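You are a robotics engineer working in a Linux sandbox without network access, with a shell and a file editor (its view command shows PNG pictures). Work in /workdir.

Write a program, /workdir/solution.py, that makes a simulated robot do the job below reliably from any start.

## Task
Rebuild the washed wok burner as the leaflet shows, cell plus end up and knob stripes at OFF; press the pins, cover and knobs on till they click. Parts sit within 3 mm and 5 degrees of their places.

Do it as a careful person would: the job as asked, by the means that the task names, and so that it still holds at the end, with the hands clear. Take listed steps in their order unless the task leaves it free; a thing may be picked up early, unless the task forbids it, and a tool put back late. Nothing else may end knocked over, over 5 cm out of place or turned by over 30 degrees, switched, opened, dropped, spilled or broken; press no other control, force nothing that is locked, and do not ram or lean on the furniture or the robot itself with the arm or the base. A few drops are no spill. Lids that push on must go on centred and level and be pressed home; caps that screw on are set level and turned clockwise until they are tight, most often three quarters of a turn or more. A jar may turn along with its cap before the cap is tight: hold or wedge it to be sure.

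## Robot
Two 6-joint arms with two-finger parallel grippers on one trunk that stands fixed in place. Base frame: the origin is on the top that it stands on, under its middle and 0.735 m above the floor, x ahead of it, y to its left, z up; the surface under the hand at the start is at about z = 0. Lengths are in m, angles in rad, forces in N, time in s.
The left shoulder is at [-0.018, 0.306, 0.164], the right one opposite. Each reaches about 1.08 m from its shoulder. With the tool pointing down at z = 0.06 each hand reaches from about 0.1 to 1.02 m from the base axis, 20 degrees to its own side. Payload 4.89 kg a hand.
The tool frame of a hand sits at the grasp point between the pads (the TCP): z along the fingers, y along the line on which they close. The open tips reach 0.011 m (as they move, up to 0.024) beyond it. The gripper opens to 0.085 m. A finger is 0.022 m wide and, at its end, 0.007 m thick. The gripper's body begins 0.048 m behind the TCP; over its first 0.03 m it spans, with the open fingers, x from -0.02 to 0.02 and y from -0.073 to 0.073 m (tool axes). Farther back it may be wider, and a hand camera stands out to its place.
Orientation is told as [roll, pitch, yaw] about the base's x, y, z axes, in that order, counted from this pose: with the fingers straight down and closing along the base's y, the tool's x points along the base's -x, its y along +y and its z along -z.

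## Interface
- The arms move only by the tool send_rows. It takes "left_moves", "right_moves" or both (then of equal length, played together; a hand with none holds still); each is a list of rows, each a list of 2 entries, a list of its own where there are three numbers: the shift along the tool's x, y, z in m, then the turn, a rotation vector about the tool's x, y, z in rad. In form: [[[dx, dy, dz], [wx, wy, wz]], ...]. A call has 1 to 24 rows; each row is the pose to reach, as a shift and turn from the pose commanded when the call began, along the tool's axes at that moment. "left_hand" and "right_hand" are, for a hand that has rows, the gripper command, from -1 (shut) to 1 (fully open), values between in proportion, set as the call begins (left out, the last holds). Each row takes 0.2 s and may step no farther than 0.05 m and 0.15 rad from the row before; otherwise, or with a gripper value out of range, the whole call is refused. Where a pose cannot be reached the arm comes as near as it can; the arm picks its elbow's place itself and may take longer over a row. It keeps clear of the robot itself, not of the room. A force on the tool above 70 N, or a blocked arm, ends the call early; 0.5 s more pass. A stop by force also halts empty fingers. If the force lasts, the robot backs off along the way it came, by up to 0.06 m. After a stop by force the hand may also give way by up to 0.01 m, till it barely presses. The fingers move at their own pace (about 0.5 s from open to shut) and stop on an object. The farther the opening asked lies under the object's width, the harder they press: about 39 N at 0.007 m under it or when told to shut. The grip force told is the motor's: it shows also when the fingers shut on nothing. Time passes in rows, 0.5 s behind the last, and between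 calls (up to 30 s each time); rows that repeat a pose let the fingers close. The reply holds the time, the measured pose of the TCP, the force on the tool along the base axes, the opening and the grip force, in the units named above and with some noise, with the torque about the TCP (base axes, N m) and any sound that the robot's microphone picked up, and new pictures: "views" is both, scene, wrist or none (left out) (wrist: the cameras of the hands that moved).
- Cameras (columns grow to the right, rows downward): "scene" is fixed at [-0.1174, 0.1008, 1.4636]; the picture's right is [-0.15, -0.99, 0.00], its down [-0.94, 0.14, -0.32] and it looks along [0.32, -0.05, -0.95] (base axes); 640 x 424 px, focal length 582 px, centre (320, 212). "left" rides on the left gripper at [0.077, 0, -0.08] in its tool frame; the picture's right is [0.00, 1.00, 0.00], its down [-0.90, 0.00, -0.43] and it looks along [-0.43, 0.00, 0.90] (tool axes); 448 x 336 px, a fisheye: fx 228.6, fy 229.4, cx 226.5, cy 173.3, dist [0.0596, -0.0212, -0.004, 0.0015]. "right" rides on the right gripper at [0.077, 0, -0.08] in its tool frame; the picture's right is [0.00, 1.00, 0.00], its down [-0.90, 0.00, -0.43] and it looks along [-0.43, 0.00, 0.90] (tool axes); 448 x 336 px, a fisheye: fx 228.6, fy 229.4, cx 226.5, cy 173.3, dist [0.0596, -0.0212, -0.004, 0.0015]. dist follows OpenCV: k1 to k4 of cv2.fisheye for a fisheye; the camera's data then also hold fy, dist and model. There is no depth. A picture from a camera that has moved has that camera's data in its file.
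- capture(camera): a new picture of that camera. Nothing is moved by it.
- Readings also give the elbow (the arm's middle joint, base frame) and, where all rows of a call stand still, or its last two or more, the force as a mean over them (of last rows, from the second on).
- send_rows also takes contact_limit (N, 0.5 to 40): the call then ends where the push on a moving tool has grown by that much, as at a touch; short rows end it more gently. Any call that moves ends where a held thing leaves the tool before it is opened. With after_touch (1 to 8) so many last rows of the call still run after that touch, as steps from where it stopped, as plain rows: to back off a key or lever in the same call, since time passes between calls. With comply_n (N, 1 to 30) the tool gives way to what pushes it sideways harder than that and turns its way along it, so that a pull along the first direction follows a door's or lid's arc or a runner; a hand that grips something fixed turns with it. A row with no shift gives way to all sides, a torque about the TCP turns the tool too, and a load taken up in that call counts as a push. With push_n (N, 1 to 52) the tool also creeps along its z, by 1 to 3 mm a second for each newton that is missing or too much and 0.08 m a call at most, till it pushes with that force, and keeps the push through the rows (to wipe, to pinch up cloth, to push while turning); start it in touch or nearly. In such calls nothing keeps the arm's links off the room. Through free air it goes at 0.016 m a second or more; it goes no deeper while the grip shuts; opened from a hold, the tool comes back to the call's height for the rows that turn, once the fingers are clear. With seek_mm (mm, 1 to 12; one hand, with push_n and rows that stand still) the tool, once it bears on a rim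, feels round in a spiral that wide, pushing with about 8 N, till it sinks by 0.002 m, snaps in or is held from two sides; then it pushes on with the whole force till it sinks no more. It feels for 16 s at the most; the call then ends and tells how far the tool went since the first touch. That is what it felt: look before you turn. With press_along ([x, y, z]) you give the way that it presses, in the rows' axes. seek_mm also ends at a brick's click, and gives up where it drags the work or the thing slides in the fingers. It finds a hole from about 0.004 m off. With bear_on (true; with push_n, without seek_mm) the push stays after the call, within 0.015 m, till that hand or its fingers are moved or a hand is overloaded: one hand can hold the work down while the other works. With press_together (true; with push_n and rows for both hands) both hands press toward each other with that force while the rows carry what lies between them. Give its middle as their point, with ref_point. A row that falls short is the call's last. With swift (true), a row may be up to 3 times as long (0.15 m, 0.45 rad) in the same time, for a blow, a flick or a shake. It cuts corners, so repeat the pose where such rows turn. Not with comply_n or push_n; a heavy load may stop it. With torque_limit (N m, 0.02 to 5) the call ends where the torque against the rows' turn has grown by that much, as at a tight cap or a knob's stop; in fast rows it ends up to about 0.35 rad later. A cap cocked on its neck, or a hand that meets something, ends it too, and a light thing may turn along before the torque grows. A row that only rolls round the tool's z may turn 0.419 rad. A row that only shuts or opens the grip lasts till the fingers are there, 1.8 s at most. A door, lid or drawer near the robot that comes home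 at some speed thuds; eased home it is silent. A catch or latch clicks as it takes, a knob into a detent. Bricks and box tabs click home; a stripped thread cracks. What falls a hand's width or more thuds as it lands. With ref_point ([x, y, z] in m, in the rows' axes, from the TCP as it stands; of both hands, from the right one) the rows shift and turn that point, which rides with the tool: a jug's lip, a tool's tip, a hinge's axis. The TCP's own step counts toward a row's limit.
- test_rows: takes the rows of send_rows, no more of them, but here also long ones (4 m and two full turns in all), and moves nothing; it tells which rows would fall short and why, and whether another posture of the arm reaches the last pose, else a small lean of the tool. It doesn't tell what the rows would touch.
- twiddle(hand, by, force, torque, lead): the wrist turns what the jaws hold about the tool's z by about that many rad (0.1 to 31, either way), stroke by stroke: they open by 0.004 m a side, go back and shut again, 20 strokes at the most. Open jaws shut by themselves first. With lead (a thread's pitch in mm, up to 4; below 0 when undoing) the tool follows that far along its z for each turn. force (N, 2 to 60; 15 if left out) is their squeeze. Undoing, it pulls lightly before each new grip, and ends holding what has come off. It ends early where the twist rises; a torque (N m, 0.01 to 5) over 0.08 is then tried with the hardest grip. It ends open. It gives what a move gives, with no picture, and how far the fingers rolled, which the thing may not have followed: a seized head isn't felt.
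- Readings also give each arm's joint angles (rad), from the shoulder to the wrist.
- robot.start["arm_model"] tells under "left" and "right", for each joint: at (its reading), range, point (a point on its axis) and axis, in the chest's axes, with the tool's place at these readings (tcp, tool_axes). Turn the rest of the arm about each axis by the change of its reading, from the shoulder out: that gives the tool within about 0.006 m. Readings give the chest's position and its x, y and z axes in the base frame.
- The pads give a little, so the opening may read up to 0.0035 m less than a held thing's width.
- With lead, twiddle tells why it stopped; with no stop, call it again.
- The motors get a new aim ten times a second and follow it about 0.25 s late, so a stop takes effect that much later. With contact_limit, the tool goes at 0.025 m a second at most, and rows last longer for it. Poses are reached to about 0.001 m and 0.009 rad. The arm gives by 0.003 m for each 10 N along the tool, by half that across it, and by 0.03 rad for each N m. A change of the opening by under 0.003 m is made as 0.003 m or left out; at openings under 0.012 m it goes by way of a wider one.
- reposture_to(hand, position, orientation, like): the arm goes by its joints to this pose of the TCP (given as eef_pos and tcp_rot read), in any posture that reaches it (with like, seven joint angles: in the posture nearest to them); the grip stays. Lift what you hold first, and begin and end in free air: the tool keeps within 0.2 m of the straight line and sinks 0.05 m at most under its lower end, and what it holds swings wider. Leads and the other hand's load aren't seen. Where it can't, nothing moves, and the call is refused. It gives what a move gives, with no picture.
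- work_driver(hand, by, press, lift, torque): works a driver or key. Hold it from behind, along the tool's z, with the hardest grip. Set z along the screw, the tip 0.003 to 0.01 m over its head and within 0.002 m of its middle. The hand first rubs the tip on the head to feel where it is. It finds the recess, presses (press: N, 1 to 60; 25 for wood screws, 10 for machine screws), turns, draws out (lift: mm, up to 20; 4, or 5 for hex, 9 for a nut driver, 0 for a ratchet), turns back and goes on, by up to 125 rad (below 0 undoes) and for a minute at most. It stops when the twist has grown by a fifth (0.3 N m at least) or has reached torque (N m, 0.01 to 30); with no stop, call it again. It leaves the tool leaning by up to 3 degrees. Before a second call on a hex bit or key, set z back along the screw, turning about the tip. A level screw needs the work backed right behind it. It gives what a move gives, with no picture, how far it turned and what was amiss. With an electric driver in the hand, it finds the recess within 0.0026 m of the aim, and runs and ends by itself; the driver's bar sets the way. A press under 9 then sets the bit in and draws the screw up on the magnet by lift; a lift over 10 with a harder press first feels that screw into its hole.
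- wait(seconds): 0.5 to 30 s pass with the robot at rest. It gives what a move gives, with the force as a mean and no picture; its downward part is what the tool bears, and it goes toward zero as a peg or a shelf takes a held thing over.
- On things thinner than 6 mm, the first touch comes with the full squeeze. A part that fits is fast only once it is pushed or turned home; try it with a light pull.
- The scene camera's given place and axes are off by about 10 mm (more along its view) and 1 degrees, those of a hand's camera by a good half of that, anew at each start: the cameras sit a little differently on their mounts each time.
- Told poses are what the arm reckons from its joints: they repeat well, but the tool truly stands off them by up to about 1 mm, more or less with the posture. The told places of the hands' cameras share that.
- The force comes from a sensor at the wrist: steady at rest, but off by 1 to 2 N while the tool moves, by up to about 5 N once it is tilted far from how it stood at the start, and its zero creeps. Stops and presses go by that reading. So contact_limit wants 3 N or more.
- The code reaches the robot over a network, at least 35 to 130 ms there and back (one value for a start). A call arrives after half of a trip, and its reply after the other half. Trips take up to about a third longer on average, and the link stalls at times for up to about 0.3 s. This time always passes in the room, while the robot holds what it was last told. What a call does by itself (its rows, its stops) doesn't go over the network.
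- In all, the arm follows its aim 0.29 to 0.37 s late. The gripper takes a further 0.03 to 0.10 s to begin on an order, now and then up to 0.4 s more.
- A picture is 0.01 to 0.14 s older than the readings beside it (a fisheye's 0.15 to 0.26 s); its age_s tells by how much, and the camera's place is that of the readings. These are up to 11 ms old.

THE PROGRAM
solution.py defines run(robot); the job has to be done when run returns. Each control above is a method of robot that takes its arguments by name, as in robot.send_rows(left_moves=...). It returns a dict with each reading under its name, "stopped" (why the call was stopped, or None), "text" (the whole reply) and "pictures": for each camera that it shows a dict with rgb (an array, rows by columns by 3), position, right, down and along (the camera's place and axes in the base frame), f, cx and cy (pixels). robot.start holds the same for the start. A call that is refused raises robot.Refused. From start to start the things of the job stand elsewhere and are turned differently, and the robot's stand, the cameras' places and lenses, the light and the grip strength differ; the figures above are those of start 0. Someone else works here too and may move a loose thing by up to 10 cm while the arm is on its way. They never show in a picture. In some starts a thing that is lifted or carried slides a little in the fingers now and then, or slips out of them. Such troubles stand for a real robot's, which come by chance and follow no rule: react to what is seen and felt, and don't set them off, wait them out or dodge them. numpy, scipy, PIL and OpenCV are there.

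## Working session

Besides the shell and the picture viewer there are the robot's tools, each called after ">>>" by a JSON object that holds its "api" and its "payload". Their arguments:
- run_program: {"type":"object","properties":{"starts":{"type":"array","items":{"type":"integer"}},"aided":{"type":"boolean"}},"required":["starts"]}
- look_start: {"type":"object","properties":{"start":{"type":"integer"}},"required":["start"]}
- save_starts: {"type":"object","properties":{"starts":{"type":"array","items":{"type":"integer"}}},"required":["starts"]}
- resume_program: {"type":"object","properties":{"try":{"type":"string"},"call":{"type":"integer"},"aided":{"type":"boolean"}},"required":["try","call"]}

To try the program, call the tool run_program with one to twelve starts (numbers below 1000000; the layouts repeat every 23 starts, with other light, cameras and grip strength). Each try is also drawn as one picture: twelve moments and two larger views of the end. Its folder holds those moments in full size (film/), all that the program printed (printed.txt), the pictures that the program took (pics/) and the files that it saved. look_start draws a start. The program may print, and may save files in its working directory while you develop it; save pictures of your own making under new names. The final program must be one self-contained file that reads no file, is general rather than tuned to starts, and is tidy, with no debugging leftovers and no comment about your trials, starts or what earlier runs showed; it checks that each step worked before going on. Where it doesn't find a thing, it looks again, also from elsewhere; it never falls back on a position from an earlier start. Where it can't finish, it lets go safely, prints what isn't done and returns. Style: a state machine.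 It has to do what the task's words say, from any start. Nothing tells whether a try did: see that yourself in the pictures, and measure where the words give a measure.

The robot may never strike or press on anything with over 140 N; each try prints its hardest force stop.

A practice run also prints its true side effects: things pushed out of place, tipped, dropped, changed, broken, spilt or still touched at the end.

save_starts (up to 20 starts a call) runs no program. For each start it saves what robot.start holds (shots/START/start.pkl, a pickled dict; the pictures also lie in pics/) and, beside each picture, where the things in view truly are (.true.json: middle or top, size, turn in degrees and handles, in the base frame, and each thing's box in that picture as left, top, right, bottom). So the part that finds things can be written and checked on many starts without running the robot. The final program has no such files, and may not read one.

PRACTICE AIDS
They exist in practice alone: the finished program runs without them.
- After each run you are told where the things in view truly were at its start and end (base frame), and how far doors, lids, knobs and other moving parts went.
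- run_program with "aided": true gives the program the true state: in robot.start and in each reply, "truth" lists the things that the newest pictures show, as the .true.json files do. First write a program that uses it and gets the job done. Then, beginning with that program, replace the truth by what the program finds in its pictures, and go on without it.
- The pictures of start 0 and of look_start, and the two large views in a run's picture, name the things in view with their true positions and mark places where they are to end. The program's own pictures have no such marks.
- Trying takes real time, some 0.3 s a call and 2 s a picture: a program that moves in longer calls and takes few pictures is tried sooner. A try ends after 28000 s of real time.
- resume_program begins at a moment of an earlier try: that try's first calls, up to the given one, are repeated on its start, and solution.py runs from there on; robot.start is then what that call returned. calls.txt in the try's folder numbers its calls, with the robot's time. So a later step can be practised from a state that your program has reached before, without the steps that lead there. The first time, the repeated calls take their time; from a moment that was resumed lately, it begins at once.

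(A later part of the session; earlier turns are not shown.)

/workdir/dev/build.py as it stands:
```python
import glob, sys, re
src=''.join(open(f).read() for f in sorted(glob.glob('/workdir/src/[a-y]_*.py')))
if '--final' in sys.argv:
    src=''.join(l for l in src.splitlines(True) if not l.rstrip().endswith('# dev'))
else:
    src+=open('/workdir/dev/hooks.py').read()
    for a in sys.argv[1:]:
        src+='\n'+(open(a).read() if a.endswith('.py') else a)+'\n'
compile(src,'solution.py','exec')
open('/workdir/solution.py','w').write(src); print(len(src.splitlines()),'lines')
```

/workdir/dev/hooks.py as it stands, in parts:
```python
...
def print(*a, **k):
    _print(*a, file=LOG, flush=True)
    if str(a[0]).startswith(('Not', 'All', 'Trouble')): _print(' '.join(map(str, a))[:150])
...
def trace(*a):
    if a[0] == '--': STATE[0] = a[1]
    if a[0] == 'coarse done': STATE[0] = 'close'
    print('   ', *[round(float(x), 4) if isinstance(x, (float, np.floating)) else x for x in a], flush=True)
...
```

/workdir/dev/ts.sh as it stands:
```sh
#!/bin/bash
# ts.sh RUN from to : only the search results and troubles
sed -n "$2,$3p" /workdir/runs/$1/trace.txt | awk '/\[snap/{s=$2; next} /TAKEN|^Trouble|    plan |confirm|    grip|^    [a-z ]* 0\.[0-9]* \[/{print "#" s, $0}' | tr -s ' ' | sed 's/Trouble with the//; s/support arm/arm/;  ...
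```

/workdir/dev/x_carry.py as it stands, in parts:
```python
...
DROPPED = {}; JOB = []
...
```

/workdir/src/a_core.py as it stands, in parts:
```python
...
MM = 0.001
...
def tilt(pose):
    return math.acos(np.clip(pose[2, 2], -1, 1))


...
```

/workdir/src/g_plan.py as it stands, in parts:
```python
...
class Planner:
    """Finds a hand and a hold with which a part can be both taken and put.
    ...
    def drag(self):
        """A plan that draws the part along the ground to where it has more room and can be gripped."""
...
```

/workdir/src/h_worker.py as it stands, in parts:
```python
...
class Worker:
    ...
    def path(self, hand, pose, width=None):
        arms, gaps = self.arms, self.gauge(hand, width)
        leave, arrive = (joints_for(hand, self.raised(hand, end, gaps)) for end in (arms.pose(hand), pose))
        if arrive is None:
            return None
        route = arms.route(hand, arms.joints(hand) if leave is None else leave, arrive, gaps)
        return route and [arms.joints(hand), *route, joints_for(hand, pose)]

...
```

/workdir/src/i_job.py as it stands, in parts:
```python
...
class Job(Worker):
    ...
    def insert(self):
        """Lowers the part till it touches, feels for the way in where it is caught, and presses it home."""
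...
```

```bash
cd /workdir; grep -h "seated support" runs/018_start137/trace.txt | cut -c1-130 | tail -8; grep -h "^case" runs/018_start137/trace.txt; ls runs/018_start137; cat runs/018_start137/printed.txt | tail -5 | cut -c1-200; grep -h "seated support" runs/01[678]_*/trace.txt | python3 -c "
import sys,re,numpy as np
R=[]
for l in sys.stdin:
    g=re.findall(r'\[([^\]]*)\]',l); s=[float(x) for x in g[0].split(',')]; a=[float(x) for x in g[2].split()]; p=[float(x) for x in g[1].split()]
    if max(s)>0.3: R.append(s+p+a)
R=np.array(R); print(len(R)); print('snug score pct',np.percentile(R[:,0],[0,1,5,50]).round(2)); d=R[:,1]+0.12-R[:,0]; print('loose-snug pct',np.percentile(d,[50,90,97,100]).round(2)); print(R[np.argsort(-d)[:8]])"
```

```text
    seated support arm [0.13, 0.02, 0.05, 0.04] [-0.1  0.  -0. ] [-0.  -0.1 -0. ] 0.05
    seated support arm [0.13, 0.02, 0.05, 0.04] [-0.1  0.  -0. ] [-0.  -0.1 -0. ] 0.05
    seated support arm [0.12, -0.05, 0.02, 0.04] [ 0.2 -0.1 -0. ] [ 0.  0. -0.] 0.07
    seated support arm [0.11, -0.01, 0.06, 0.07] [ 0.1 -0.2  0. ] [ 0.  0. -0.] 0.07
    seated support arm [0.68, 0.55, 0.42, 0.58] [-0.1 -0.6  0. ] [0. 0. 0.] 0.19
    seated support arm [0.69, 0.48, 0.23, 0.42] [-0.6 -0.3 -0. ] [ 0.  -0.   0.2] 0.23
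    seated support arm [0.56, 0.45, 0.44, 0.2] [ 0.2  0.4 -0. ] [ 0.  -0.   0.3] 0.16
    seated support arm [0.67, 0.55, 0.58, 0.1] [-0.3  0.  -0. ] [ 0.  -0.  -0.1] 0.11
case [ 0.3418 -0.1186 -0.    ] 0.002332750919042161 walls -0.8420000000000003 0.5720000000000001 0.7440000000000001 cpu 41.128608168
calls.txt
film
film.png
pics
printed.txt
shots.pkl
solution.py
trace.txt
Trouble with the support arm: the right arm was stopped on its way: the held thing left the tool
Trouble made: dropped support arm 10 of 17 [416. -92. 235.]
Trouble with the support arm: the right arm was stopped on its way: the held thing left the tool
Trouble with the support arm: the fingers met something on their way down
All drops made good
258
snug score pct [0.44 0.47 0.54 0.69]
loose-snug pct [0.   0.04 0.09 0.13]
[[  0.63   0.64   0.12   0.32   7.8   -1.2   -0.3   -1.3  -10.3    0.3 ]
 [  0.56   0.56   0.32   0.55   5.5    0.4   -0.4   -0.2   -6.1   -0.5 ]
 [  0.57   0.56   0.31   0.31  -0.1   -0.3    0.     0.    -0.    -0.  ]
 [  0.65   0.64   0.38   0.29   0.7   -0.3    0.     0.     0.     0.2 ]
 [  0.62   0.61   0.37   0.31   0.5   -0.1    0.    -0.    -0.     0.  ]
 [  0.55   0.53   0.22   0.1    0.    -0.4    0.     0.    -0.     0.  ]
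 [  0.47   0.44   0.12   0.14   0.6    0.4    0.     0.     0.    -0.2 ]
 [  0.64   0.61   0.47   0.17   0.2   -0.3   -0.    -0.2    0.    -0.  ]]
```

```bash
cd /workdir; cat > dev/x_drag.py <<'E'
# forces one drag for each fallen part, to practise dragging
DRAGGED = {}
_best, _stages = Planner.best, Planner.by_stages
def forced(self):
    return id(self.part) in DROPPED and id(self.part) not in DRAGGED and DROP.get('drag') is not None
def best(self, goal, to_seat=True):
    if to_seat and forced(self): return None
    return _best(self, goal, to_seat)
def stages(self):
    if forced(self):
        DRAGGED[id(self.part)] = 1; plan = self.drag(); trace('forced drag', plan and ((plan.goal - self.part.pose)[:3, 3] / MM).round(), (self.part.middle / MM).round())
        if plan: return plan
        plan = _best(self, self.scene.case @ JOB[0].seat) if tilt(self.part.pose) < 1.1 else None
        if plan: return plan
    return _stages(self)
Planner.best, Planner.by_stages = best, stages
E
python3 dev/build.py "CPU=2200; STOP=False; GROUPS=[dict(arm=2,knob=1,drag=0), dict(cover=1,bezel=1,knob=1), dict(arm=1,cover=1,knob=1,drag=0), dict(arm=1,bezel=1,knob=2)]" dev/x_carry.py dev/x_drag.py; python3 -c "
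import sys; sys.path.insert(0,'/workdir'); import os; os.chdir('/tmp'); import solution; print('ok')"; rm -rf __pycache__; mkdir -p old/src_019; cp src/*.py old/src_019/
```

```text
2423 lines
ok
```

>>> {"api": "run_program", "payload": {"starts": [140,141,142,143,144,145,146,147,148,149,150,151]}}

```text
start 140: the program ran to its end; ended at 1071 s after 507 calls; force stops 0; side effects: none; picture: runs/019_start140/film.png
truly, at the start (base frame, m): wok burner case middle [0.308, -0.13, 0.05], turned -96.0 degrees; blue drip pan middle [0.415, 0.175, 0.01], turned -96.0 degrees; burner head middle [0.186, 0.143, 0.022], turned -81.0 degrees; brass flame ring middle [0.186, 0.3, 0.008], turned -24.0 degrees; brass centre burner middle [0.31, -0.363, 0.019], turned -112.0 degrees; red cell middle [0.328, -0.495, 0.039], turned -90.0 degrees; wok support arm middle [0.414, -0.344, 0.04], turned 0.0 degrees; wok support arm middle [0.414, -0.392, 0.04], turned 0.0 degrees; wok support arm middle [0.414, -0.44, 0.04], turned 0.0 degrees; wok support arm middle [0.414, -0.488, 0.04], turned 0.0 degrees; wok support arm middle [0.414, -0.536, 0.04], turned 0.0 degrees; chrome bezel middle [0.238, -0.34, 0.02], turned -90.0 degrees; chrome bezel middle [0.238, -0.412, 0.02], turned -90.0 degrees; cell cover middle [0.595, -0.555, 0.011], turned -85.0 degrees; white spark pin middle [0.298, -0.538, 0.03], turned -152.0 degrees; black gas knob middle [0.238, -0.48, 0.02], turned -55.0 degrees
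truly, at the end (base frame, m): wok burner case middle [0.308, -0.13, 0.05], turned -96.0 degrees; blue drip pan middle [0.342, -0.134, 0.08], turned -115.0 degrees; burner head middle [0.343, -0.134, 0.092], turned -119.0 degrees; brass flame ring middle [0.343, -0.135, 0.1], turned -62.0 degrees; brass centre burner middle [0.343, -0.134, 0.117], turned -73.0 degrees; wok support arm middle [0.383, -0.047, 0.102], turned 66.0 degrees; wok support arm middle [0.26, -0.181, 0.102], turned -150.0 degrees; wok support arm middle [0.273, -0.07, 0.102], turned 138.0 degrees; wok support arm middle [0.362, -0.227, 0.102], turned -78.0 degrees; wok support arm middle [0.437, -0.145, 0.102], turned -7.0 degrees; chrome bezel middle [0.177, -0.208, 0.075], turned -81.0 degrees; chrome bezel middle [0.186, -0.132, 0.075], turned -94.0 degrees; cell cover middle [0.202, -0.02, 0.086], turned -79.0 degrees; black gas knob middle [0.185, -0.132, 0.091], turned -97.0 degrees; copper flame sensor middle [0.318, -0.19, 0.093], turned -63.0 degrees; black gas knob middle [0.177, -0.208, 0.091], turned -95.0 degrees
Trouble made: dropped support arm 1 of 13 [ 446. -458.  147.]
Trouble with the support arm: the right arm was stopped on its way: the held thing left the tool
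Trouble made: dropped cell cover 12 of 26 [ 500. -204.  199.]
Trouble with the cell cover: the right arm was stopped on its way: the held thing left the tool
Trouble with the knob: it is no longer where it was
Trouble made: dropped knob 16 of 19 [ 185. -133.  162.]
Trouble with the knob: the right arm was stopped on its way: the held thing left the tool
All parts are in place.

start 141: the program ran to its end; ended at 1015 s after 496 calls; force stops 0; side effects: none; picture: runs/019_start141/film.png
truly, at the start (base frame, m): wok burner case middle [0.307, -0.034, 0.05], turned 91.0 degrees; blue drip pan middle [0.409, 0.282, 0.01], turned -90.0 degrees; burner head middle [0.214, 0.189, 0.022], turned 52.0 degrees; brass flame ring middle [0.03, 0.225, 0.008], turned -177.0 degrees; brass centre burner middle [0.401, -0.332, 0.019], turned -86.0 degrees; red cell middle [0.395, -0.394, 0.039], turned -98.0 degrees; wok support arm middle [0.501, -0.256, 0.04], turned -8.0 degrees; wok support arm middle [0.494, -0.303, 0.04], turned -8.0 degrees; wok support arm middle [0.487, -0.351, 0.04], turned -8.0 degrees; wok support arm middle [0.481, -0.398, 0.04], turned -8.0 degrees; wok support arm middle [0.474, -0.446, 0.04], turned -8.0 degrees; chrome bezel middle [0.327, -0.228, 0.02], turned -98.0 degrees; chrome bezel middle [0.317, -0.299, 0.02], turned -98.0 degrees; cell cover middle [0.198, -0.458, 0.011], turned -106.0 degrees; white spark pin middle [0.563, -0.26, 0.03], turned 159.0 degrees; black gas knob middle [0.321, -0.399, 0.02], turned -31.0 degrees
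truly, at the end (base frame, m): wok burner case middle [0.307, -0.034, 0.05], turned 91.0 degrees; blue drip pan middle [0.273, -0.035, 0.08], turned -97.0 degrees; burner head middle [0.272, -0.035, 0.092], turned 27.0 degrees; brass flame ring middle [0.272, -0.036, 0.1], turned -166.0 degrees; brass centre burner middle [0.272, -0.035, 0.117], turned -81.0 degrees; wok support arm middle [0.179, -0.037, 0.102], turned -179.0 degrees; wok support arm middle [0.35, -0.09, 0.102], turned -35.0 degrees; wok support arm middle [0.348, 0.022, 0.102], turned 37.0 degrees; wok support arm middle [0.242, 0.055, 0.102], turned 109.0 degrees; wok support arm middle [0.245, -0.124, 0.102], turned -107.0 degrees; chrome bezel middle [0.429, -0.018, 0.075], turned -124.0 degrees; chrome bezel middle [0.427, 0.06, 0.075], turned -62.0 degrees; cell cover middle [0.426, -0.13, 0.086], turned -85.0 degrees; white spark pin middle [0.292, -0.093, 0.093], turned -170.0 degrees; black gas knob middle [0.429, -0.017, 0.091], turned 91.0 degrees; copper flame sensor middle [0.29, 0.024, 0.093], turned -89.0 degrees
Trouble with the drip pan: it is no longer where it was
Trouble made: dropped cell cover 6 of 16 [ 382. -354.  169.]
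Trouble with the cell cover: the right arm was stopped on its way: the held thing left the tool
Trouble made: dropped bezel 10 of 13 [430. -17. 137.]
Trouble with the bezel: the left arm was stopped on its way: the held thing left the tool
Trouble made: dropped knob 8 of 21 [ 421. -241.  163.]
Trouble with the knob: the left arm was stopped on its way: the held thing left the tool
All parts are in place.

start 142: the program ran to its end; ended at 1397 s after 619 calls; force stops 0; side effects: none; picture: runs/019_start142/film.png
truly, at the start (base frame, m): wok burner case middle [0.357, -0.139, 0.05], turned -90.0 degrees; blue drip pan middle [0.388, 0.21, 0.01], turned -87.0 degrees; burner head middle [0.179, 0.127, 0.022], turned 57.0 degrees; brass flame ring middle [0.18, 0.324, 0.008], turned -173.0 degrees; brass centre burner middle [0.307, -0.415, 0.019], turned -109.0 degrees; red cell middle [0.328, -0.495, 0.039], turned -90.0 degrees; wok support arm middle [0.414, -0.344, 0.04], turned 0.0 degrees; wok support arm middle [0.414, -0.392, 0.04], turned 0.0 degrees; wok support arm middle [0.414, -0.44, 0.04], turned 0.0 degrees; wok support arm middle [0.414, -0.488, 0.04], turned 0.0 degrees; wok support arm middle [0.414, -0.536, 0.04], turned 0.0 degrees; chrome bezel middle [0.238, -0.34, 0.02], turned -90.0 degrees; chrome bezel middle [0.238, -0.412, 0.02], turned -90.0 degrees; cell cover middle [0.496, -0.376, 0.016], turned -7.0 degrees; white spark pin middle [0.166, -0.554, 0.022], turned 140.0 degrees; black gas knob middle [0.238, -0.48, 0.02], turned -55.0 degrees
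truly, at the end (base frame, m): wok burner case middle [0.357, -0.139, 0.05], turned -90.0 degrees; blue drip pan middle [0.392, -0.138, 0.08], turned -104.0 degrees; burner head middle [0.392, -0.138, 0.092], turned 19.0 degrees; brass flame ring middle [0.392, -0.139, 0.1], turned 138.0 degrees; brass centre burner middle [0.392, -0.139, 0.117], turned -62.0 degrees; wok support arm middle [0.42, -0.228, 0.102], turned -73.0 degrees; wok support arm middle [0.315, -0.194, 0.102], turned -145.0 degrees; wok support arm middle [0.316, -0.083, 0.102], turned 144.0 degrees; wok support arm middle [0.422, -0.05, 0.102], turned 72.0 degrees; wok support arm middle [0.486, -0.139, 0.102], turned -1.0 degrees; chrome bezel middle [0.235, -0.231, 0.075], turned -82.0 degrees; chrome bezel middle [0.235, -0.153, 0.075], turned 43.0 degrees; cell cover middle [0.24, -0.041, 0.086], turned 84.0 degrees; white spark pin middle [0.373, -0.08, 0.093], turned 113.0 degrees; black gas knob middle [0.235, -0.154, 0.091], turned -91.0 degrees; copper flame sensor middle [0.373, -0.198, 0.093], turned -5.0 degrees
Trouble made: dropped support arm 2 of 11 [ 444. -325.  193.]
Trouble with the support arm: the right arm was stopped on its way: the held thing left the tool
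Trouble with the support arm: it is no longer where it was
Trouble with the cell: it is no longer where it was
Trouble with the cell cover: it is no longer where it was
Trouble made: dropped cell cover 3 of 19 [ 515. -362.  193.]
Trouble with the cell cover: the right arm was stopped on its way: the held thing left the tool
Trouble with the bezel: it is no longer where it was
Trouble with the bezel: it is no longer where it was
Trouble with the knob: it is no longer where it was
Trouble made: dropped knob 9 of 16 [ 280. -234.  197.]
Trouble with the knob: the right arm was stopped on its way: the held thing left the tool
All parts are in place.

start 143: the program ran to its end; ended at 1310 s after 590 calls; force stops 0; side effects: none; picture: runs/019_start143/film.png
truly, at the start (base frame, m): wok burner case middle [0.353, -0.035, 0.05], turned -90.0 degrees; blue drip pan middle [0.395, 0.222, 0.01], turned -90.0 degrees; burner head middle [0.095, 0.141, 0.022], turned 119.0 degrees; brass flame ring middle [0.172, 0.315, 0.008], turned 109.0 degrees; brass centre burner middle [0.328, -0.345, 0.019], turned -90.0 degrees; red cell middle [0.328, -0.395, 0.039], turned -90.0 degrees; wok support arm middle [0.414, -0.244, 0.04], turned 0.0 degrees; wok support arm middle [0.414, -0.292, 0.04], turned 0.0 degrees; wok support arm middle [0.414, -0.34, 0.04], turned 0.0 degrees; wok support arm middle [0.414, -0.388, 0.04], turned 0.0 degrees; wok support arm middle [0.414, -0.436, 0.04], turned 0.0 degrees; chrome bezel middle [0.238, -0.24, 0.02], turned -90.0 degrees; chrome bezel middle [0.238, -0.312, 0.02], turned -90.0 degrees; cell cover middle [0.305, -0.219, 0.019], turned 151.0 degrees; white spark pin middle [0.477, -0.379, 0.03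], turned 0.0 degrees; black gas knob middle [0.238, -0.38, 0.02], turned -55.0 degrees
truly, at the end (base frame, m): wok burner case middle [0.353, -0.035, 0.05], turned -90.0 degrees; blue drip pan middle [0.388, -0.035, 0.08], turned -120.0 degrees; burner head middle [0.387, -0.035, 0.092], turned 135.0 degrees; brass flame ring middle [0.388, -0.036, 0.1], turned 74.0 degrees; brass centre burner middle [0.386, -0.036, 0.117], turned -75.0 degrees; wok support arm middle [0.417, -0.125, 0.102], turned -72.0 degrees; wok support arm middle [0.416, 0.054, 0.102], turned 71.0 degrees; wok support arm middle [0.311, -0.09, 0.102], turned -144.0 degrees; wok support arm middle [0.312, 0.021, 0.102], turned 144.0 degrees; wok support arm middle [0.482, -0.035, 0.102], turned 0.0 degrees; chrome bezel middle [0.23, -0.05, 0.075], turned -75.0 degrees; chrome bezel middle [0.231, -0.127, 0.075], turned -60.0 degrees; cell cover middle [0.236, 0.063, 0.086], turned -26.0 degrees; white spark pin middle [0.369, 0.024, 0.093], turned 63.0 degrees; black gas knob middle [0.231, -0.05, 0.091], turned -90.0 degrees; copper flame sensor middle [0.369, -0.094, 0.093], turned -86.0 degrees
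Trouble with the survey: the left arm finds no clear way
Trouble made: dropped support arm 3 of 11 [ 460. -191.  192.]
Trouble with the support arm: the left arm was stopped on its way: the held thing left the tool
Trouble made: dropped cell cover 6 of 15 [303. -83. 209.]
Trouble with the cell cover: the right arm was stopped on its way: the held thing left the tool
Trouble made: dropped knob 3 of 16 [ 245. -360.  209.]
Trouble with the knob: the left arm was stopped on its way: the held thing left the tool
All parts are in place.

start 144: the program ran to its end; ended at 1296 s after 554 calls; force stops 0; side effects: none; picture: runs/019_start144/film.png
truly, at the start (base frame, m): wok burner case middle [0.297, 0.066, 0.05], turned -94.0 degrees; blue drip pan middle [0.428, 0.35, 0.01], turned -90.0 degrees; burner head middle [0.173, 0.289, 0.022], turned -101.0 degrees; brass flame ring middle [0.225, 0.493, 0.008], turned -60.0 degrees; brass centre burner middle [0.27, -0.218, 0.019], turned -66.0 degrees; red cell middle [0.28, -0.293, 0.039], turned -92.0 degrees; wok support arm middle [0.372, -0.145, 0.04], turned -2.0 degrees; wok support arm middle [0.37, -0.193, 0.04], turned -2.0 degrees; wok support arm middle [0.368, -0.241, 0.04], turned -2.0 degrees; wok support arm middle [0.367, -0.289, 0.04], turned -2.0 degrees; wok support arm middle [0.365, -0.337, 0.04], turned -2.0 degrees; chrome bezel middle [0.196, -0.135, 0.02], turned -92.0 degrees; chrome bezel middle [0.193, -0.207, 0.02], turned -92.0 degrees; cell cover middle [0.513, -0.395, 0.011], turned 115.0 degrees; white spark pin middle [0.518, -0.155, 0.022], turned -176.0 degrees; black gas knob middle [0.191, -0.275, 0.02], turned -57.0 degrees
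truly, at the end (base frame, m): wok burner case middle [0.297, 0.066, 0.05], turned -94.0 degrees; blue drip pan middle [0.332, 0.064, 0.08], turned -100.0 degrees; burner head middle [0.331, 0.063, 0.092], turned -116.0 degrees; brass flame ring middle [0.332, 0.064, 0.1], turned -160.0 degrees; brass centre burner middle [0.332, 0.064, 0.117], turned -42.0 degrees; wok support arm middle [0.426, 0.057, 0.102], turned -4.0 degrees; wok support arm middle [0.355, -0.028, 0.102], turned -76.0 degrees; wok support arm middle [0.251, 0.013, 0.102], turned -147.0 degrees; wok support arm middle [0.261, 0.124, 0.102], turned 140.0 degrees; wok support arm middle [0.367, 0.151, 0.102], turned 68.0 degrees; chrome bezel middle [0.175, 0.06, 0.075], turned -22.0 degrees; chrome bezel middle [0.168, -0.017, 0.075], turned -99.0 degrees; cell cover middle [0.187, 0.172, 0.086], turned 139.0 degrees; white spark pin middle [0.317, 0.123, 0.093], turned -134.0 degrees; black gas knob middle [0.174, 0.06, 0.091], turned -93.0 degrees; copper flame sensor middle [0.309, 0.007, 0.093], turned -1.0 degrees
Trouble made: dropped support arm 5 of 11 [434. -26. 194.]
Trouble with the support arm: the left arm was stopped on its way: the held thing left the tool
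Trouble made: dropped support arm 2 of 15 [ 395. -175.  196.]
Trouble with the support arm: the right arm was stopped on its way: the held thing left the tool
Trouble with the support arm: it is no longer where it was
Trouble with the support arm: it is no longer where it was
Trouble made: dropped knob 3 of 17 [ 198. -262.  210.]
Trouble with the knob: the right arm was stopped on its way: the held thing left the tool
All parts are in place.

start 145: the program ran to its end; ended at 1795 s after 515 calls; force stops 0; side effects: none; picture: runs/019_start145/film.png
truly, at the start (base frame, m): wok burner case middle [0.357, 0.061, 0.05], turned -89.0 degrees; blue drip pan middle [0.421, 0.361, 0.01], turned -90.0 degrees; burner head middle [0.216, 0.359, 0.022], turned 31.0 degrees; brass flame ring middle [0.278, 0.575, 0.008], turned -70.0 degrees; brass centre burner middle [0.333, -0.259, 0.019], turned -94.0 degrees; red cell middle [0.329, -0.309, 0.039], turned -94.0 degrees; wok support arm middle [0.426, -0.165, 0.04], turned -4.0 degrees; wok support arm middle [0.423, -0.213, 0.04], turned -4.0 degrees; wok support arm middle [0.419, -0.261, 0.04], turned -4.0 degrees; wok support arm middle [0.416, -0.309, 0.04], turned -4.0 degrees; wok support arm middle [0.412, -0.356, 0.04], turned -4.0 degrees; chrome bezel middle [0.251, -0.148, 0.02], turned -94.0 degrees; chrome bezel middle [0.246, -0.22, 0.02], turned -94.0 degrees; cell cover middle [0.274, -0.36, 0.019], turned 176.0 degrees; white spark pin middle [0.326, -0.367, 0.03], turned -7.0 degrees; black gas knob middle [0.241, -0.287, 0.02], turned -59.0 degrees
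truly, at the end (base frame, m): wok burner case middle [0.357, 0.061, 0.05], turned -89.0 degrees; blue drip pan middle [0.391, 0.062, 0.08], turned -103.0 degrees; burner head middle [0.391, 0.063, 0.092], turned 10.0 degrees; brass flame ring middle [0.39, 0.063, 0.1], turned -167.0 degrees; brass centre burner middle [0.392, 0.062, 0.117], turned -63.0 degrees; red cell middle [0.299, -0.314, 0.039], turned -91.0 degrees; wok support arm middle [0.486, 0.074, 0.1], turned -4.0 degrees; wok support arm middle [0.359, 0.342, 0.003], turned -30.0 degrees; chrome bezel middle [0.251, -0.148, 0.02], turned -94.0 degrees; chrome bezel middle [0.246, -0.22, 0.02], turned -94.0 degrees; cell cover middle [0.274, -0.36, 0.019], turned 176.0 degrees; black gas knob middle [0.241, -0.287, 0.02], turned -59.0 degrees; black gas knob middle [0.096, -0.244, 0.012], turned -5.0 degrees; grey drying board middle [0.346, -0.255, 0.011], turned -94.0 degrees
Trouble made: dropped support arm 13 of 16 [504.  63. 191.]
Trouble with the support arm: the right arm was stopped on its way: the held thing left the tool
Trouble with the support arm: the fingers did not close on it
Trouble made: dropped support arm 8 of 11 [505.  64. 193.]
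Trouble with the support arm: the right arm was stopped on its way: the held thing left the tool
Trouble with the support arm: it was not found
Not done: cpu limit

start 146: the program ran to its end; ended at 2324 s after 741 calls; force stops 0; side effects: none; picture: runs/019_start146/film.png
truly, at the start (base frame, m): wok burner case middle [0.352, 0.163, 0.05], turned -96.0 degrees; blue drip pan middle [0.419, 0.475, 0.01], turned -86.0 degrees; burner head middle [0.231, 0.387, 0.022], turned -96.0 degrees; brass flame ring middle [0.203, 0.576, 0.008], turned 45.0 degrees; brass centre burner middle [0.328, -0.145, 0.019], turned -90.0 degrees; red cell middle [0.328, -0.195, 0.039], turned -90.0 degrees; wok support arm middle [0.414, -0.044, 0.04], turned 0.0 degrees; wok support arm middle [0.414, -0.092, 0.04], turned 0.0 degrees; wok support arm middle [0.414, -0.14, 0.04], turned 0.0 degrees; wok support arm middle [0.414, -0.188, 0.04], turned 0.0 degrees; wok support arm middle [0.414, -0.236, 0.04], turned 0.0 degrees; chrome bezel middle [0.238, -0.04, 0.02], turned -90.0 degrees; chrome bezel middle [0.238, -0.112, 0.02], turned -90.0 degrees; cell cover middle [0.538, -0.076, 0.011], turned -176.0 degrees; white spark pin middle [0.187, -0.285, 0.022], turned 30.0 degrees; black gas knob middle [0.238, -0.18, 0.02], turned -55.0 degrees
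truly, at the end (base frame, m): wok burner case middle [0.352, 0.163, 0.05], turned -96.0 degrees; blue drip pan middle [0.389, 0.16, 0.08], turned -137.0 degrees; burner head middle [0.387, 0.159, 0.092], turned -124.0 degrees; brass flame ring middle [0.387, 0.159, 0.1], turned -60.0 degrees; brass centre burner middle [0.386, 0.159, 0.117], turned -50.0 degrees; red cell middle [0.246, 0.272, 0.059], turned -43.0 degrees; wok support arm middle [0.408, 0.066, 0.102], turned -77.0 degrees; wok support arm middle [0.482, 0.15, 0.102], turned -6.0 degrees; wok support arm middle [0.317, 0.221, 0.102], turned 137.0 degrees; wok support arm middle [0.306, 0.111, 0.102], turned -150.0 degrees; wok support arm middle [0.425, 0.246, 0.102], turned 66.0 degrees; chrome bezel middle [0.238, -0.04, 0.02], turned -90.0 degrees; chrome bezel middle [0.238, -0.112, 0.02], turned -90.0 degrees; cell cover middle [0.465, 0.105, 0.095], turned -130.0 degrees; white spark pin middle [0.374, 0.219, 0.093], turned 114.0 degrees; black gas knob middle [0.238, -0.18, 0.02], turned -55.0 degrees
Trouble made: dropped support arm 5 of 11 [481.  69. 192.]
Trouble with the support arm: the left arm was stopped on its way: the held thing left the tool
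Trouble made: dropped cell cover 9 of 20 [426. 142. 272.]
Trouble with the cell cover: the left arm was stopped on its way: the held thing left the tool
Trouble with the cell cover: it was not found
Trouble with the cell cover: there is no way to grip it
Trouble with the cell cover: it was not found
Not done: cpu limit

start 147: the program ran to its end; ended at 1204 s after 539 calls; force stops 0; side effects: none; picture: runs/019_start147/film.png
truly, at the start (base frame, m): wok burner case middle [0.327, 0.067, 0.05], turned -85.0 degrees; blue drip pan middle [0.428, 0.35, 0.01], turned -90.0 degrees; burner head middle [0.17, 0.303, 0.022], turned 109.0 degrees; brass flame ring middle [0.243, 0.479, 0.008], turned -95.0 degrees; brass centre burner middle [0.324, -0.239, 0.019], turned -89.0 degrees; red cell middle [0.325, -0.289, 0.039], turned -89.0 degrees; wok support arm middle [0.409, -0.137, 0.04], turned 1.0 degrees; wok support arm middle [0.41, -0.185, 0.04], turned 1.0 degrees; wok support arm middle [0.41, -0.233, 0.04], turned 1.0 degrees; wok support arm middle [0.411, -0.281, 0.04], turned 1.0 degrees; wok support arm middle [0.412, -0.329, 0.04], turned 1.0 degrees; chrome bezel middle [0.233, -0.135, 0.02], turned -89.0 degrees; chrome bezel middle [0.234, -0.207, 0.02], turned -89.0 degrees; cell cover middle [0.375, -0.476, 0.011], turned 123.0 degrees; white spark pin middle [0.494, -0.105, 0.022], turned 5.0 degrees; black gas knob middle [0.243, -0.315, 0.02], turned 25.0 degrees
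truly, at the end (base frame, m): wok burner case middle [0.327, 0.067, 0.05], turned -85.0 degrees; blue drip pan middle [0.362, 0.071, 0.08], turned -129.0 degrees; burner head middle [0.361, 0.07, 0.092], turned 80.0 degrees; brass flame ring middle [0.361, 0.07, 0.1], turned -115.0 degrees; brass centre burner middle [0.36, 0.071, 0.117], turned -58.0 degrees; wok support arm middle [0.29, 0.01, 0.102], turned -140.0 degrees; wok support arm middle [0.398, -0.016, 0.102], turned -67.0 degrees; wok support arm middle [0.456, 0.077, 0.102], turned 5.0 degrees; wok support arm middle [0.282, 0.118, 0.102], turned 148.0 degrees; wok support arm middle [0.384, 0.163, 0.102], turned 77.0 degrees; chrome bezel middle [0.212, -0.034, 0.075], turned -68.0 degrees; chrome bezel middle [0.207, 0.043, 0.075], turned -55.0 degrees; cell cover middle [0.202, 0.156, 0.086], turned -141.0 degrees; white spark pin middle [0.338, 0.127, 0.093], turned 41.0 degrees; black gas knob middle [0.212, -0.034, 0.091], turned -86.0 degrees; copper flame sensor middle [0.347, 0.01, 0.093], turned 180.0 degrees
Trouble made: dropped support arm 2 of 10 [453. -76. 162.]
Trouble with the support arm: the right arm was stopped on its way: the held thing left the tool
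Trouble made: dropped support arm 4 of 11 [474. -45. 178.]
Trouble with the support arm: the right arm was stopped on its way: the held thing left the tool
Trouble made: dropped knob 13 of 17 [211.  35. 164.]
Trouble with the knob: the left arm was stopped on its way: the held thing left the tool
All parts are in place.

start 148: the program ran to its end; ended at 1377 s after 582 calls; force stops 0; side effects: none; picture: runs/019_start148/film.png
truly, at the start (base frame, m): wok burner case middle [0.33, 0.101, 0.05], turned -90.0 degrees; blue drip pan middle [0.374, 0.396, 0.01], turned -92.0 degrees; burner head middle [0.183, 0.336, 0.022], turned 94.0 degrees; brass flame ring middle [0.193, 0.535, 0.008], turned -177.0 degrees; brass centre burner middle [0.337, -0.197, 0.019], turned -89.0 degrees; red cell middle [0.337, -0.247, 0.039], turned -89.0 degrees; wok support arm middle [0.422, -0.096, 0.04], turned 1.0 degrees; wok support arm middle [0.422, -0.144, 0.04], turned 1.0 degrees; wok support arm middle [0.423, -0.192, 0.04], turned 1.0 degrees; wok support arm middle [0.423, -0.24, 0.04], turned 1.0 degrees; wok support arm middle [0.424, -0.288, 0.04], turned 1.0 degrees; chrome bezel middle [0.246, -0.093, 0.02], turned -89.0 degrees; chrome bezel middle [0.246, -0.165, 0.02], turned -89.0 degrees; cell cover middle [0.095, -0.055, 0.011], turned 162.0 degrees; white spark pin middle [0.345, -0.37, 0.022], turned 37.0 degrees; black gas knob middle [0.278, -0.234, 0.02], turned 80.0 degrees
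truly, at the end (base frame, m): wok burner case middle [0.33, 0.101, 0.05], turned -90.0 degrees; blue drip pan middle [0.365, 0.103, 0.08], turned -131.0 degrees; burner head middle [0.365, 0.102, 0.092], turned 52.0 degrees; brass flame ring middle [0.365, 0.102, 0.1], turned 76.0 degrees; brass centre burner middle [0.364, 0.102, 0.117], turned -59.0 degrees; wok support arm middle [0.396, 0.011, 0.102], turned -71.0 degrees; wok support arm middle [0.289, 0.046, 0.102], turned -143.0 degrees; wok support arm middle [0.394, 0.191, 0.102], turned 73.0 degrees; wok support arm middle [0.288, 0.157, 0.102], turned 144.0 degrees; wok support arm middle [0.46, 0.103, 0.102], turned 0.0 degrees; chrome bezel middle [0.208, 0.086, 0.075], turned -45.0 degrees; chrome bezel middle [0.209, 0.009, 0.075], turned -86.0 degrees; cell cover middle [0.213, 0.198, 0.086], turned -174.0 degrees; white spark pin middle [0.346, 0.16, 0.093], turned 106.0 degrees; black gas knob middle [0.209, 0.085, 0.091], turned -89.0 degrees; copper flame sensor middle [0.347, 0.043, 0.093], turned 93.0 degrees
Trouble with the drip pan: the right arm was stopped on its way: stopped in row 6 (right hand): the held thing left the tool; the commanded pose is no
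Trouble with the burner head: the right arm was stopped on its way: stopped in row 4 (right hand): the held thing left the tool; the commanded pose is
Trouble made: dropped support arm 6 of 11 [478.  58. 193.]
Trouble with the support arm: the left arm was stopped on its way: the held thing left the tool
Trouble made: dropped cell cover 10 of 16 [225. 163. 205.]
Trouble with the cell cover: the left arm was stopped on its way: the held thing left the tool
Trouble made: dropped knob 1 of 15 [ 226. -285.  136.]
Trouble with the knob: the left arm was stopped on its way: the held thing left the tool
All parts are in place.

start 149: the program ran to its end; ended at 1194 s after 559 calls; force stops 0; side effects: none; picture: runs/019_start149/film.png
truly, at the start (base frame, m): wok burner case middle [0.351, 0.175, 0.05], turned -88.0 degrees; blue drip pan middle [0.428, 0.45, 0.01], turned -90.0 degrees; burner head middle [0.242, 0.394, 0.022], turned 5.0 degrees; brass flame ring middle [0.239, 0.565, 0.008], turned -91.0 degrees; brass centre burner middle [0.328, -0.145, 0.019], turned -90.0 degrees; red cell middle [0.328, -0.195, 0.039], turned -90.0 degrees; wok support arm middle [0.414, -0.044, 0.04], turned 0.0 degrees; wok support arm middle [0.414, -0.092, 0.04], turned 0.0 degrees; wok support arm middle [0.414, -0.14, 0.04], turned 0.0 degrees; wok support arm middle [0.414, -0.188, 0.04], turned 0.0 degrees; wok support arm middle [0.414, -0.236, 0.04], turned 0.0 degrees; chrome bezel middle [0.238, -0.04, 0.02], turned -90.0 degrees; chrome bezel middle [0.238, -0.112, 0.02], turned -90.0 degrees; cell cover middle [0.633, 0.085, 0.011], turned -144.0 degrees; white spark pin middle [0.379, -0.264, 0.03], turned 168.0 degrees; black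 gas knob middle [0.393, -0.338, 0.012], turned 178.0 degrees
truly, at the end (base frame, m): wok burner case middle [0.351, 0.175, 0.05], turned -88.0 degrees; blue drip pan middle [0.385, 0.175, 0.08], turned -141.0 degrees; burner head middle [0.386, 0.176, 0.092], turned -43.0 degrees; brass flame ring middle [0.386, 0.176, 0.1], turned -179.0 degrees; brass centre burner middle [0.386, 0.176, 0.117], turned -57.0 degrees; wok support arm middle [0.48, 0.18, 0.102], turned 2.0 degrees; wok support arm middle [0.411, 0.266, 0.102], turned 75.0 degrees; wok support arm middle [0.311, 0.118, 0.102], turned -142.0 degrees; wok support arm middle [0.419, 0.087, 0.102], turned -70.0 degrees; wok support arm middle [0.309, 0.229, 0.102], turned 146.0 degrees; chrome bezel middle [0.231, 0.078, 0.075], turned -73.0 degrees; chrome bezel middle [0.23, 0.156, 0.075], turned -118.0 degrees; cell cover middle [0.23, 0.269, 0.086], turned -130.0 degrees; white spark pin middle [0.365, 0.234, 0.093], turned -147.0 degrees; black gas knob middle [0.229, 0.156, 0.091], turned -88.0 degrees; copper flame sensor middle [0.369, 0.117, 0.093], turned -158.0 degrees
Trouble made: dropped support arm 8 of 14 [509.  96. 188.]
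Trouble with the support arm: the left arm was stopped on its way: the held thing left the tool
Trouble made: dropped bezel 7 of 14 [250.  84. 206.]
Trouble with the bezel: the left arm was stopped on its way: the held thing left the tool
Trouble made: dropped knob 8 of 19 [374. -77. 232.]
Trouble with the knob: the left arm was stopped on its way: the held thing left the tool
Trouble made: dropped knob 3 of 23 [ 232. -305.  155.]
Trouble with the knob: the left arm was stopped on its way: the held thing left the tool
All parts are in place.

start 150: the program ran to its end; ended at 1147 s after 527 calls; force stops 0; side effects: none; picture: runs/019_start150/film.png
truly, at the start (base frame, m): wok burner case middle [0.34, 0.059, 0.05], turned -91.0 degrees; blue drip pan middle [0.42, 0.348, 0.01], turned -93.0 degrees; burner head middle [0.192, 0.285, 0.022], turned 2.0 degrees; brass flame ring middle [0.224, 0.463, 0.008], turned -165.0 degrees; brass centre burner middle [0.328, -0.245, 0.019], turned -90.0 degrees; red cell middle [0.328, -0.295, 0.039], turned -90.0 degrees; wok support arm middle [0.414, -0.144, 0.04], turned 0.0 degrees; wok support arm middle [0.414, -0.192, 0.04], turned 0.0 degrees; wok support arm middle [0.414, -0.24, 0.04], turned 0.0 degrees; wok support arm middle [0.414, -0.288, 0.04], turned 0.0 degrees; wok support arm middle [0.414, -0.336, 0.04], turned 0.0 degrees; chrome bezel middle [0.238, -0.14, 0.02], turned -90.0 degrees; chrome bezel middle [0.238, -0.212, 0.02], turned -90.0 degrees; cell cover middle [0.043, -0.216, 0.011], turned -13.0 degrees; white spark pin middle [0.323, -0.366, 0.03], turned 142.0 degrees; black gas knob middle [0.254, -0.298, 0.02], turned 180.0 degrees
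truly, at the end (base frame, m): wok burner case middle [0.34, 0.059, 0.05], turned -91.0 degrees; blue drip pan middle [0.375, 0.06, 0.08], turned -101.0 degrees; burner head middle [0.375, 0.059, 0.092], turned -23.0 degrees; brass flame ring middle [0.375, 0.059, 0.1], turned 161.0 degrees; brass centre burner middle [0.375, 0.059, 0.117], turned -62.0 degrees; wok support arm middle [0.403, -0.031, 0.102], turned -73.0 degrees; wok support arm middle [0.405, 0.148, 0.102], turned 71.0 degrees; wok support arm middle [0.298, 0.004, 0.102], turned -144.0 degrees; wok support arm middle [0.299, 0.115, 0.102], turned 143.0 degrees; wok support arm middle [0.47, 0.058, 0.102], turned 0.0 degrees; chrome bezel middle [0.217, -0.031, 0.075], turned -74.0 degrees; chrome bezel middle [0.217, 0.046, 0.075], turned -92.0 degrees; cell cover middle [0.224, 0.159, 0.086], turned -16.0 degrees; white spark pin middle [0.356, 0.118, 0.093], turned -155.0 degrees; black gas knob middle [0.218, 0.046, 0.091], turned -91.0 degrees; copper flame sensor middle [0.355, 0.0, 0.093], turned 25.0 degrees
Trouble made: dropped support arm 3 of 11 [455. -94. 198.]
Trouble with the support arm: the right arm was stopped on its way: the held thing left the tool
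Trouble made: dropped cell cover 2 of 15 [  76. -157.  142.]
Trouble with the cell cover: the right arm was stopped on its way: the held thing left the tool
Trouble made: dropped knob 1 of 18 [ 254. -298.  148.]
Trouble with the knob: the left arm was stopped on its way: the held thing left the tool
All parts are in place.

start 151: the program ran to its end; ended at 2891 s after 997 calls; force stops 0; side effects: wb knob0 on the floor; picture: runs/019_start151/film.png
truly, at the start (base frame, m): wok burner case middle [0.33, 0.166, 0.05], turned -94.0 degrees; blue drip pan middle [0.417, 0.489, 0.01], turned -91.0 degrees; burner head middle [0.233, 0.389, 0.022], turned -98.0 degrees; brass flame ring middle [0.148, 0.574, 0.008], turned 68.0 degrees; brass centre burner middle [0.328, -0.145, 0.019], turned -90.0 degrees; red cell middle [0.328, -0.195, 0.039], turned -90.0 degrees; wok support arm middle [0.414, -0.044, 0.04], turned 0.0 degrees; wok support arm middle [0.414, -0.092, 0.04], turned 0.0 degrees; wok support arm middle [0.414, -0.14, 0.04], turned 0.0 degrees; wok support arm middle [0.414, -0.188, 0.04], turned 0.0 degrees; wok support arm middle [0.414, -0.236, 0.04], turned 0.0 degrees; chrome bezel middle [0.238, -0.04, 0.02], turned -90.0 degrees; chrome bezel middle [0.238, -0.112, 0.02], turned -90.0 degrees; cell cover middle [0.467, -0.371, 0.011], turned 158.0 degrees; white spark pin middle [0.419, -0.284, 0.022], turned 21.0 degrees; black gas knob middle [0.238, -0.18, 0.02], turned -55.0 degrees
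truly, at the end (base frame, m): wok burner case middle [0.33, 0.166, 0.05], turned -94.0 degrees; blue drip pan middle [0.365, 0.163, 0.08], turned -145.0 degrees; burner head middle [0.364, 0.164, 0.092], turned -110.0 degrees; brass flame ring middle [0.364, 0.164, 0.1], turned -59.0 degrees; brass centre burner middle [0.365, 0.164, 0.117], turned -51.0 degrees; wok support arm middle [0.387, 0.072, 0.102], turned -76.0 degrees; wok support arm middle [0.401, 0.251, 0.102], turned 68.0 degrees; wok support arm middle [0.293, 0.225, 0.102], turned 140.0 degrees; wok support arm middle [0.46, 0.157, 0.102], turned -5.0 degrees; wok support arm middle [0.285, 0.114, 0.102], turned -148.0 degrees; chrome bezel middle [0.202, 0.083, 0.075], turned -92.0 degrees; chrome bezel middle [0.207, 0.161, 0.075], turned -47.0 degrees; cell cover middle [0.221, 0.273, 0.086], turned 25.0 degrees; white spark pin middle [0.35, 0.224, 0.093], turned 61.0 degrees; black gas knob middle [0.207, 0.16, 0.091], turned -95.0 degrees; grey drying board middle [0.34, -0.14, 0.011], turned -90.0 degrees
Trouble made: dropped support arm 5 of 11 [470.  74. 194.]
Trouble with the support arm: the left arm was stopped on its way: the held thing left the tool
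Trouble made: dropped support arm 8 of 15 [503.  36. 193.]
Trouble with the support arm: the left arm was stopped on its way: the held thing left the tool
Trouble with the support arm: there is no way to grip it
Trouble with the support arm: the left arm was stopped on its way: stopped in row 6 (left hand): the held thing left the tool; the commanded pose is n
Trouble with the bezel: the hand was stopped: stopped in row 5 (left hand): the held thing left the tool; the commanded pose is now the measured one
Trouble made: dropped knob 9 of 14 [228. 122. 177.]
Trouble with the knob: the left arm was stopped on its way: the held thing left the tool
Trouble with the knob: there is no way to grip it
Trouble with the knob: it was not found
Trouble with the knob: it was not found
Not done: cpu limit
```

```bash
cd /workdir; grep -A14 "forced drag\|w0 \| 0 (array" runs/019_*/trace.txt | grep "forced drag\|dragged\|TAKEN" | sed 's/runs.019_start//; s/.trace.txt//' | tr -s ' ' | cut -c1-130; echo; L=$(grep -n "dropped knob" runs/019_start151/trace.txt | cut -d: -f1); dev/ts.sh 019_start151 $L 5000 | head -30
```

```text
140: forced drag [60. 0. 0.] [ 418. -488. 40.]
140- dragged [60.17 0.02 -4.54] [ 0.1 -0.5 -0.2] 0.0 None | 
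140: forced drag [60. 0. 0.] [ 512. -233. 10.]
140- dragged [59.55 -0.59 2.26] [-1.6 -0.1 4.2] 0.0 None | 
140: forced drag [-42. -42. 0.] [ 184. -131. 93.]
140- dragged [-42.76 -42.74 -19.67] [ 0.1 0.2 -0.8] 0.0 None | 
142: forced drag [ 30. -52. 0.] [ 415. -366. 33.]
142- dragged [ 32.04 -49.15 -15.39] [-1. -0.4 -0.5] 0.0 None | 
142: forced drag [ 42. -42. 0.] [ 531. -353. 10.]
142- dragged [ 42.53 -41.67 0.22] [-2.8 1.2 5.6] 0.0 None | 
142: forced drag [-24. -6. 0.] [ 287. -266. 83.]
142- dragged [-22.43 -7.72 2.36] [ 2.8 -3.4 9.8] 0.0 None | 
143: forced drag [ 16. -58. 0.] [ 523. -211. 5.]
143- dragged [ 16.06 -58.15 -3.38] [0.6 2.8 4.6] 0.0 None | 
143: forced drag [24. -6. 0.] [ 325. -186. 22.]
143- dragged [25.77 -6.53 -3.65] [0.1 0.4 2.4] 0.0 None | 
143: forced drag [ 58. -16. 0.] [ 238. -378. 20.]
143- dragged [ 57.86 -16.07 0.46] [-1.3 0.5 6.1] 0.0 None | 
144: forced drag [ 6. -24. 0.] [433. -53. 74.]
144- dragged [ 6.72 -23.45 0.25] [1.8 2.1 4.4] 0.0 None | 
144: forced drag [25. 0. 0.] [ 372. -215. 34.]
144: forced drag [ 52. -30. 0.] [ 194. -273. 20.]
144- dragged [ 51.68 -29.07 1.41] [-1.9 -0.3 5.6] 0.0 None | 
145: forced drag [-42. -42. 0.] [474. 34. 98.]
145- dragged [-41.06 -43.29 -12.15] [0. 0.4 0.6] 0.0 None | 
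146: forced drag [13. 22. 0.] [469. 131. 97.]
146- dragged [11.1 19.96 1.66] [-6.8 -4.3 8.2] 0.0 None | 
146: forced drag [-18. -18. 0.] [464. 103. 95.]
146- dragged [-16.49 -18.93 -0.96] [ 0.7 -0.2 5.1] 0.0 None | 
147: forced drag [ 22. -13. 0.] [ 427. -102. 36.]
147- dragged [ 21.85 -12.75 4.46] [-1.6 -1.1 7.5] 0.0 None | 
147: forced drag [ 42. -42. 0.] [486. -84. 28.]
147- dragged [ 43.17 -43.51 -15.24] [-0.5 -0.4 0.9] 0.0 None | 
147: forced drag None [230. 6. 87.]
148: forced drag [-16. -58. 0.] [ 644. -130. 3.]
148- dragged [-15.05 -58.18 -0.35] [0.6 3.2 6.2] 0.0 None | 
148: forced drag [-25. 0. 0.] [213. 134. 81.]
148- dragged [-25.09 0.13 2.06] [ 3.2 -0.6 6.1] 0.0 None | 
148: forced drag [ 16. -58. 0.] [ 220. -300. 20.]
148- dragged [ 15.98 -58.95 -10.24] [-0.8 -3.3 4.2] 0.0 None | 
150: forced drag [ 0. -25. 0.] [ 427. -121. 36.]
150- dragged [ 0.14 -26.56 -4.54] [ 0.1 -0.6 0.1] 0.0 None | 
150: forced drag [ 58. -16. 0.] [ 18. -196. 10.]
150- dragged [ 58.23 -15.24 1.92] [-1.7 -0.1 5. ] 0.0 None | 
150- cell cover 0.8 [ 71. -212. 11.] 0.02 TAKEN
150: forced drag [-25. 0. 0.] [ 255. -297. 20.]
150- dragged [-23.93 0.04 1.16] [1.9 0.3 6.9] 0.0 None | 
151: forced drag [25. 0. 0.] [443. 40. 99.]
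151- dragged [25.64 0.26 1.36] [0.1 0. 4.1] 0.0 None | 
151: forced drag [ 58. -16. 0.] [486. 1. 28.]
151- dragged [ 56. -15.34 -1.64] [-0.4 -0.4 0.2] 0.0 None | 
151- dragged [-17.15 -58.03 -26.46] [0.6 0.4 0.3] 0.0 None | 
151: forced drag None [723. 245. 19.]

# Trouble made: dropped knob 9 of 14 [228. 122. 177.]
#  knob: the left arm was SLIP
#212 knob 0.48 [723. 245. 19.] 1.57 
#228 plan knob left 3.2 lean 0.2 0.06 True
#229 confirm [-1.5 0.1 -0. ] 0.69
#230 confirm [-0.1 0.4 0. ] 0.68
#230 grip 0.0375 [ 0.2 -0.3 -0.8] 32.2
#230 lift 0.0375 [ 0.3 -0.4 -1.2] [0.03, 0.06, 0.0] None | 
#234 open 0.0465 [-0.4 -0.5 -0.3] None | 
#235  knob: there is no way to grip it
#270  knob: it was not found
#275 calibrate left 0.7601 [0.3643 0.1632] -0.0709
#284 calibrate right 0.7976 [0.3658 0.1644] -0.0767
#288 calibrate left 0.7741 [0.3644 0.1633] -0.0724
#288 calibrate right 0.803 [0.3658 0.1643] -0.0751
#330  knob: it was not found
#335 calibrate left 0.7954 [0.3644 0.1635] -0.0706
#344 calibrate right 0.8037 [0.3658 0.1642] -0.0727
#352 calibrate left 0.7962 [0.3645 0.1635] -0.0726
#352 calibrate right 0.7959 [0.366 0.1643] -0.0743
```

```bash
cd /workdir; L=$(grep -n "dropped support" runs/019_start145/trace.txt | head -1| cut -d: -f1); dev/ts.sh 019_start145 $L 5000 | grep -v "calibrate\|knob\|bezel\|cover\|cell" | head -50; L=$(grep -n "dropped cell" runs/019_start146/trace.txt | cut -d: -f1); dev/ts.sh 019_start146 $L 9000 | grep -v "calibrate\|knob\|bezel" | head -30
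```

```text
# Trouble made: dropped arm 13 of 16 [504. 63. 191.]
#  arm: the right arm was SLIP
#70 arm 0.68 [474. 34. 98.] 1.56 TAKEN
#70 plan arm left 3.0 lean 1.56 0 
#71 confirm [-1.4 0.5 0. ] 0.58
#76 arm 0.48 [332. 19. 90.] 2.06 
#77 arm 0.63 [469. 31. 97.] 1.55 TAKEN
#77 plan arm right 7.8 lean 1.56 0.0795 
#78 confirm [ 0.4 -0.5 0. ] 0.47
#79 confirm [-0.5 -0.1 0. ] 0.41
#79 grip 0.0 [-0.9 0.4 0.1] 31.7
#79  arm: the fingers did not close on it
#84 arm 0.67 [474. 43. 97.] 1.55 TAKEN
#84 plan arm right 7.6 lean 1.57 0.0785 
#85 confirm [ 0.4 -0.3 -0. ] 0.74
#86 confirm [-0.9 0.2 0. ] 0.71
#86 grip 0.0568 [-0.4 -0.4 0.1] 41.2
#86 lift 0.0568 [-0.5 -0.6 -1.8] [0.06, -0.07, 0.03] None | 
#88 open 0.0653 [-0.8 0.1 -0.1] None | 
#88 plan arm right 2.3 lean 0.2 0.028 True
#89 confirm [ 0.4 -0.2 0. ] 0.74
#90 confirm [-0.4 0.1 0. ] 0.75
#90 grip 0.0061 [-0.7 -0.9 0.6] 40.9
#90 lift 0.0061 [-0.5 -0.1 -1.6] [-0.01, -0.08, 0.0] None | 
#91 Trouble made: dropped arm 8 of 11 [505. 64. 193.]
#91  arm: the right arm was SLIP
#136  arm: it was not found
#154 arm 0.73 [ 420. -260. 40.] 0.0 TAKEN
#154 arm 0.72 [ 416. -308. 40.] 0.0 TAKEN
#154 arm 0.63 [ 423. -213. 40.] 0.0 TAKEN
#154 arm 0.61 [ 424. -214. 36.] 0.0 
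#163 arm 0.81 [ 423. -213. 40.] 0.0 TAKEN
#163 arm 0.77 [ 419. -260. 40.] 0.0 TAKEN
#163 arm 0.73 [ 416. -308. 40.] 0.0 TAKEN
#180 arm 0.51 [487. 74. 100.] 1.52 
# Trouble made: dropped cell cover 9 of 20 [426. 142. 272.]
#  cell cover: the left arm was SLIP
#132 cell cover 0.53 [464. 103. 95.] 1.59 
#132 cell cover 0.55 [464. 103. 95.] 1.59 
#133 cell cover 0.53 [464. 103. 95.] 1.58 
#135 plan cell cover left 6.4 lean 1.59 0 
#136 confirm [-0.7 0.8 -0. ] 0.64
#176  cell cover: it was not found
#196 cell cover 0.57 [ 238. -113. 21.] 0.31 
#196 cell cover 0.49 [238. -40. 20.] 0.26 
#196 cell cover 0.47 [ 239. -180. 21.] 3.05 
#206 cell cover 0.44 [ 237. -182. 20.] 3.0 
#237 cell cover 0.46 [728. 305. 22.] 0.55 
#249 cell cover 0.44 [726. 301. 23.] 0.57 
#249  cell cover: there is no way to grip it
#282  cell cover: it was not found
```

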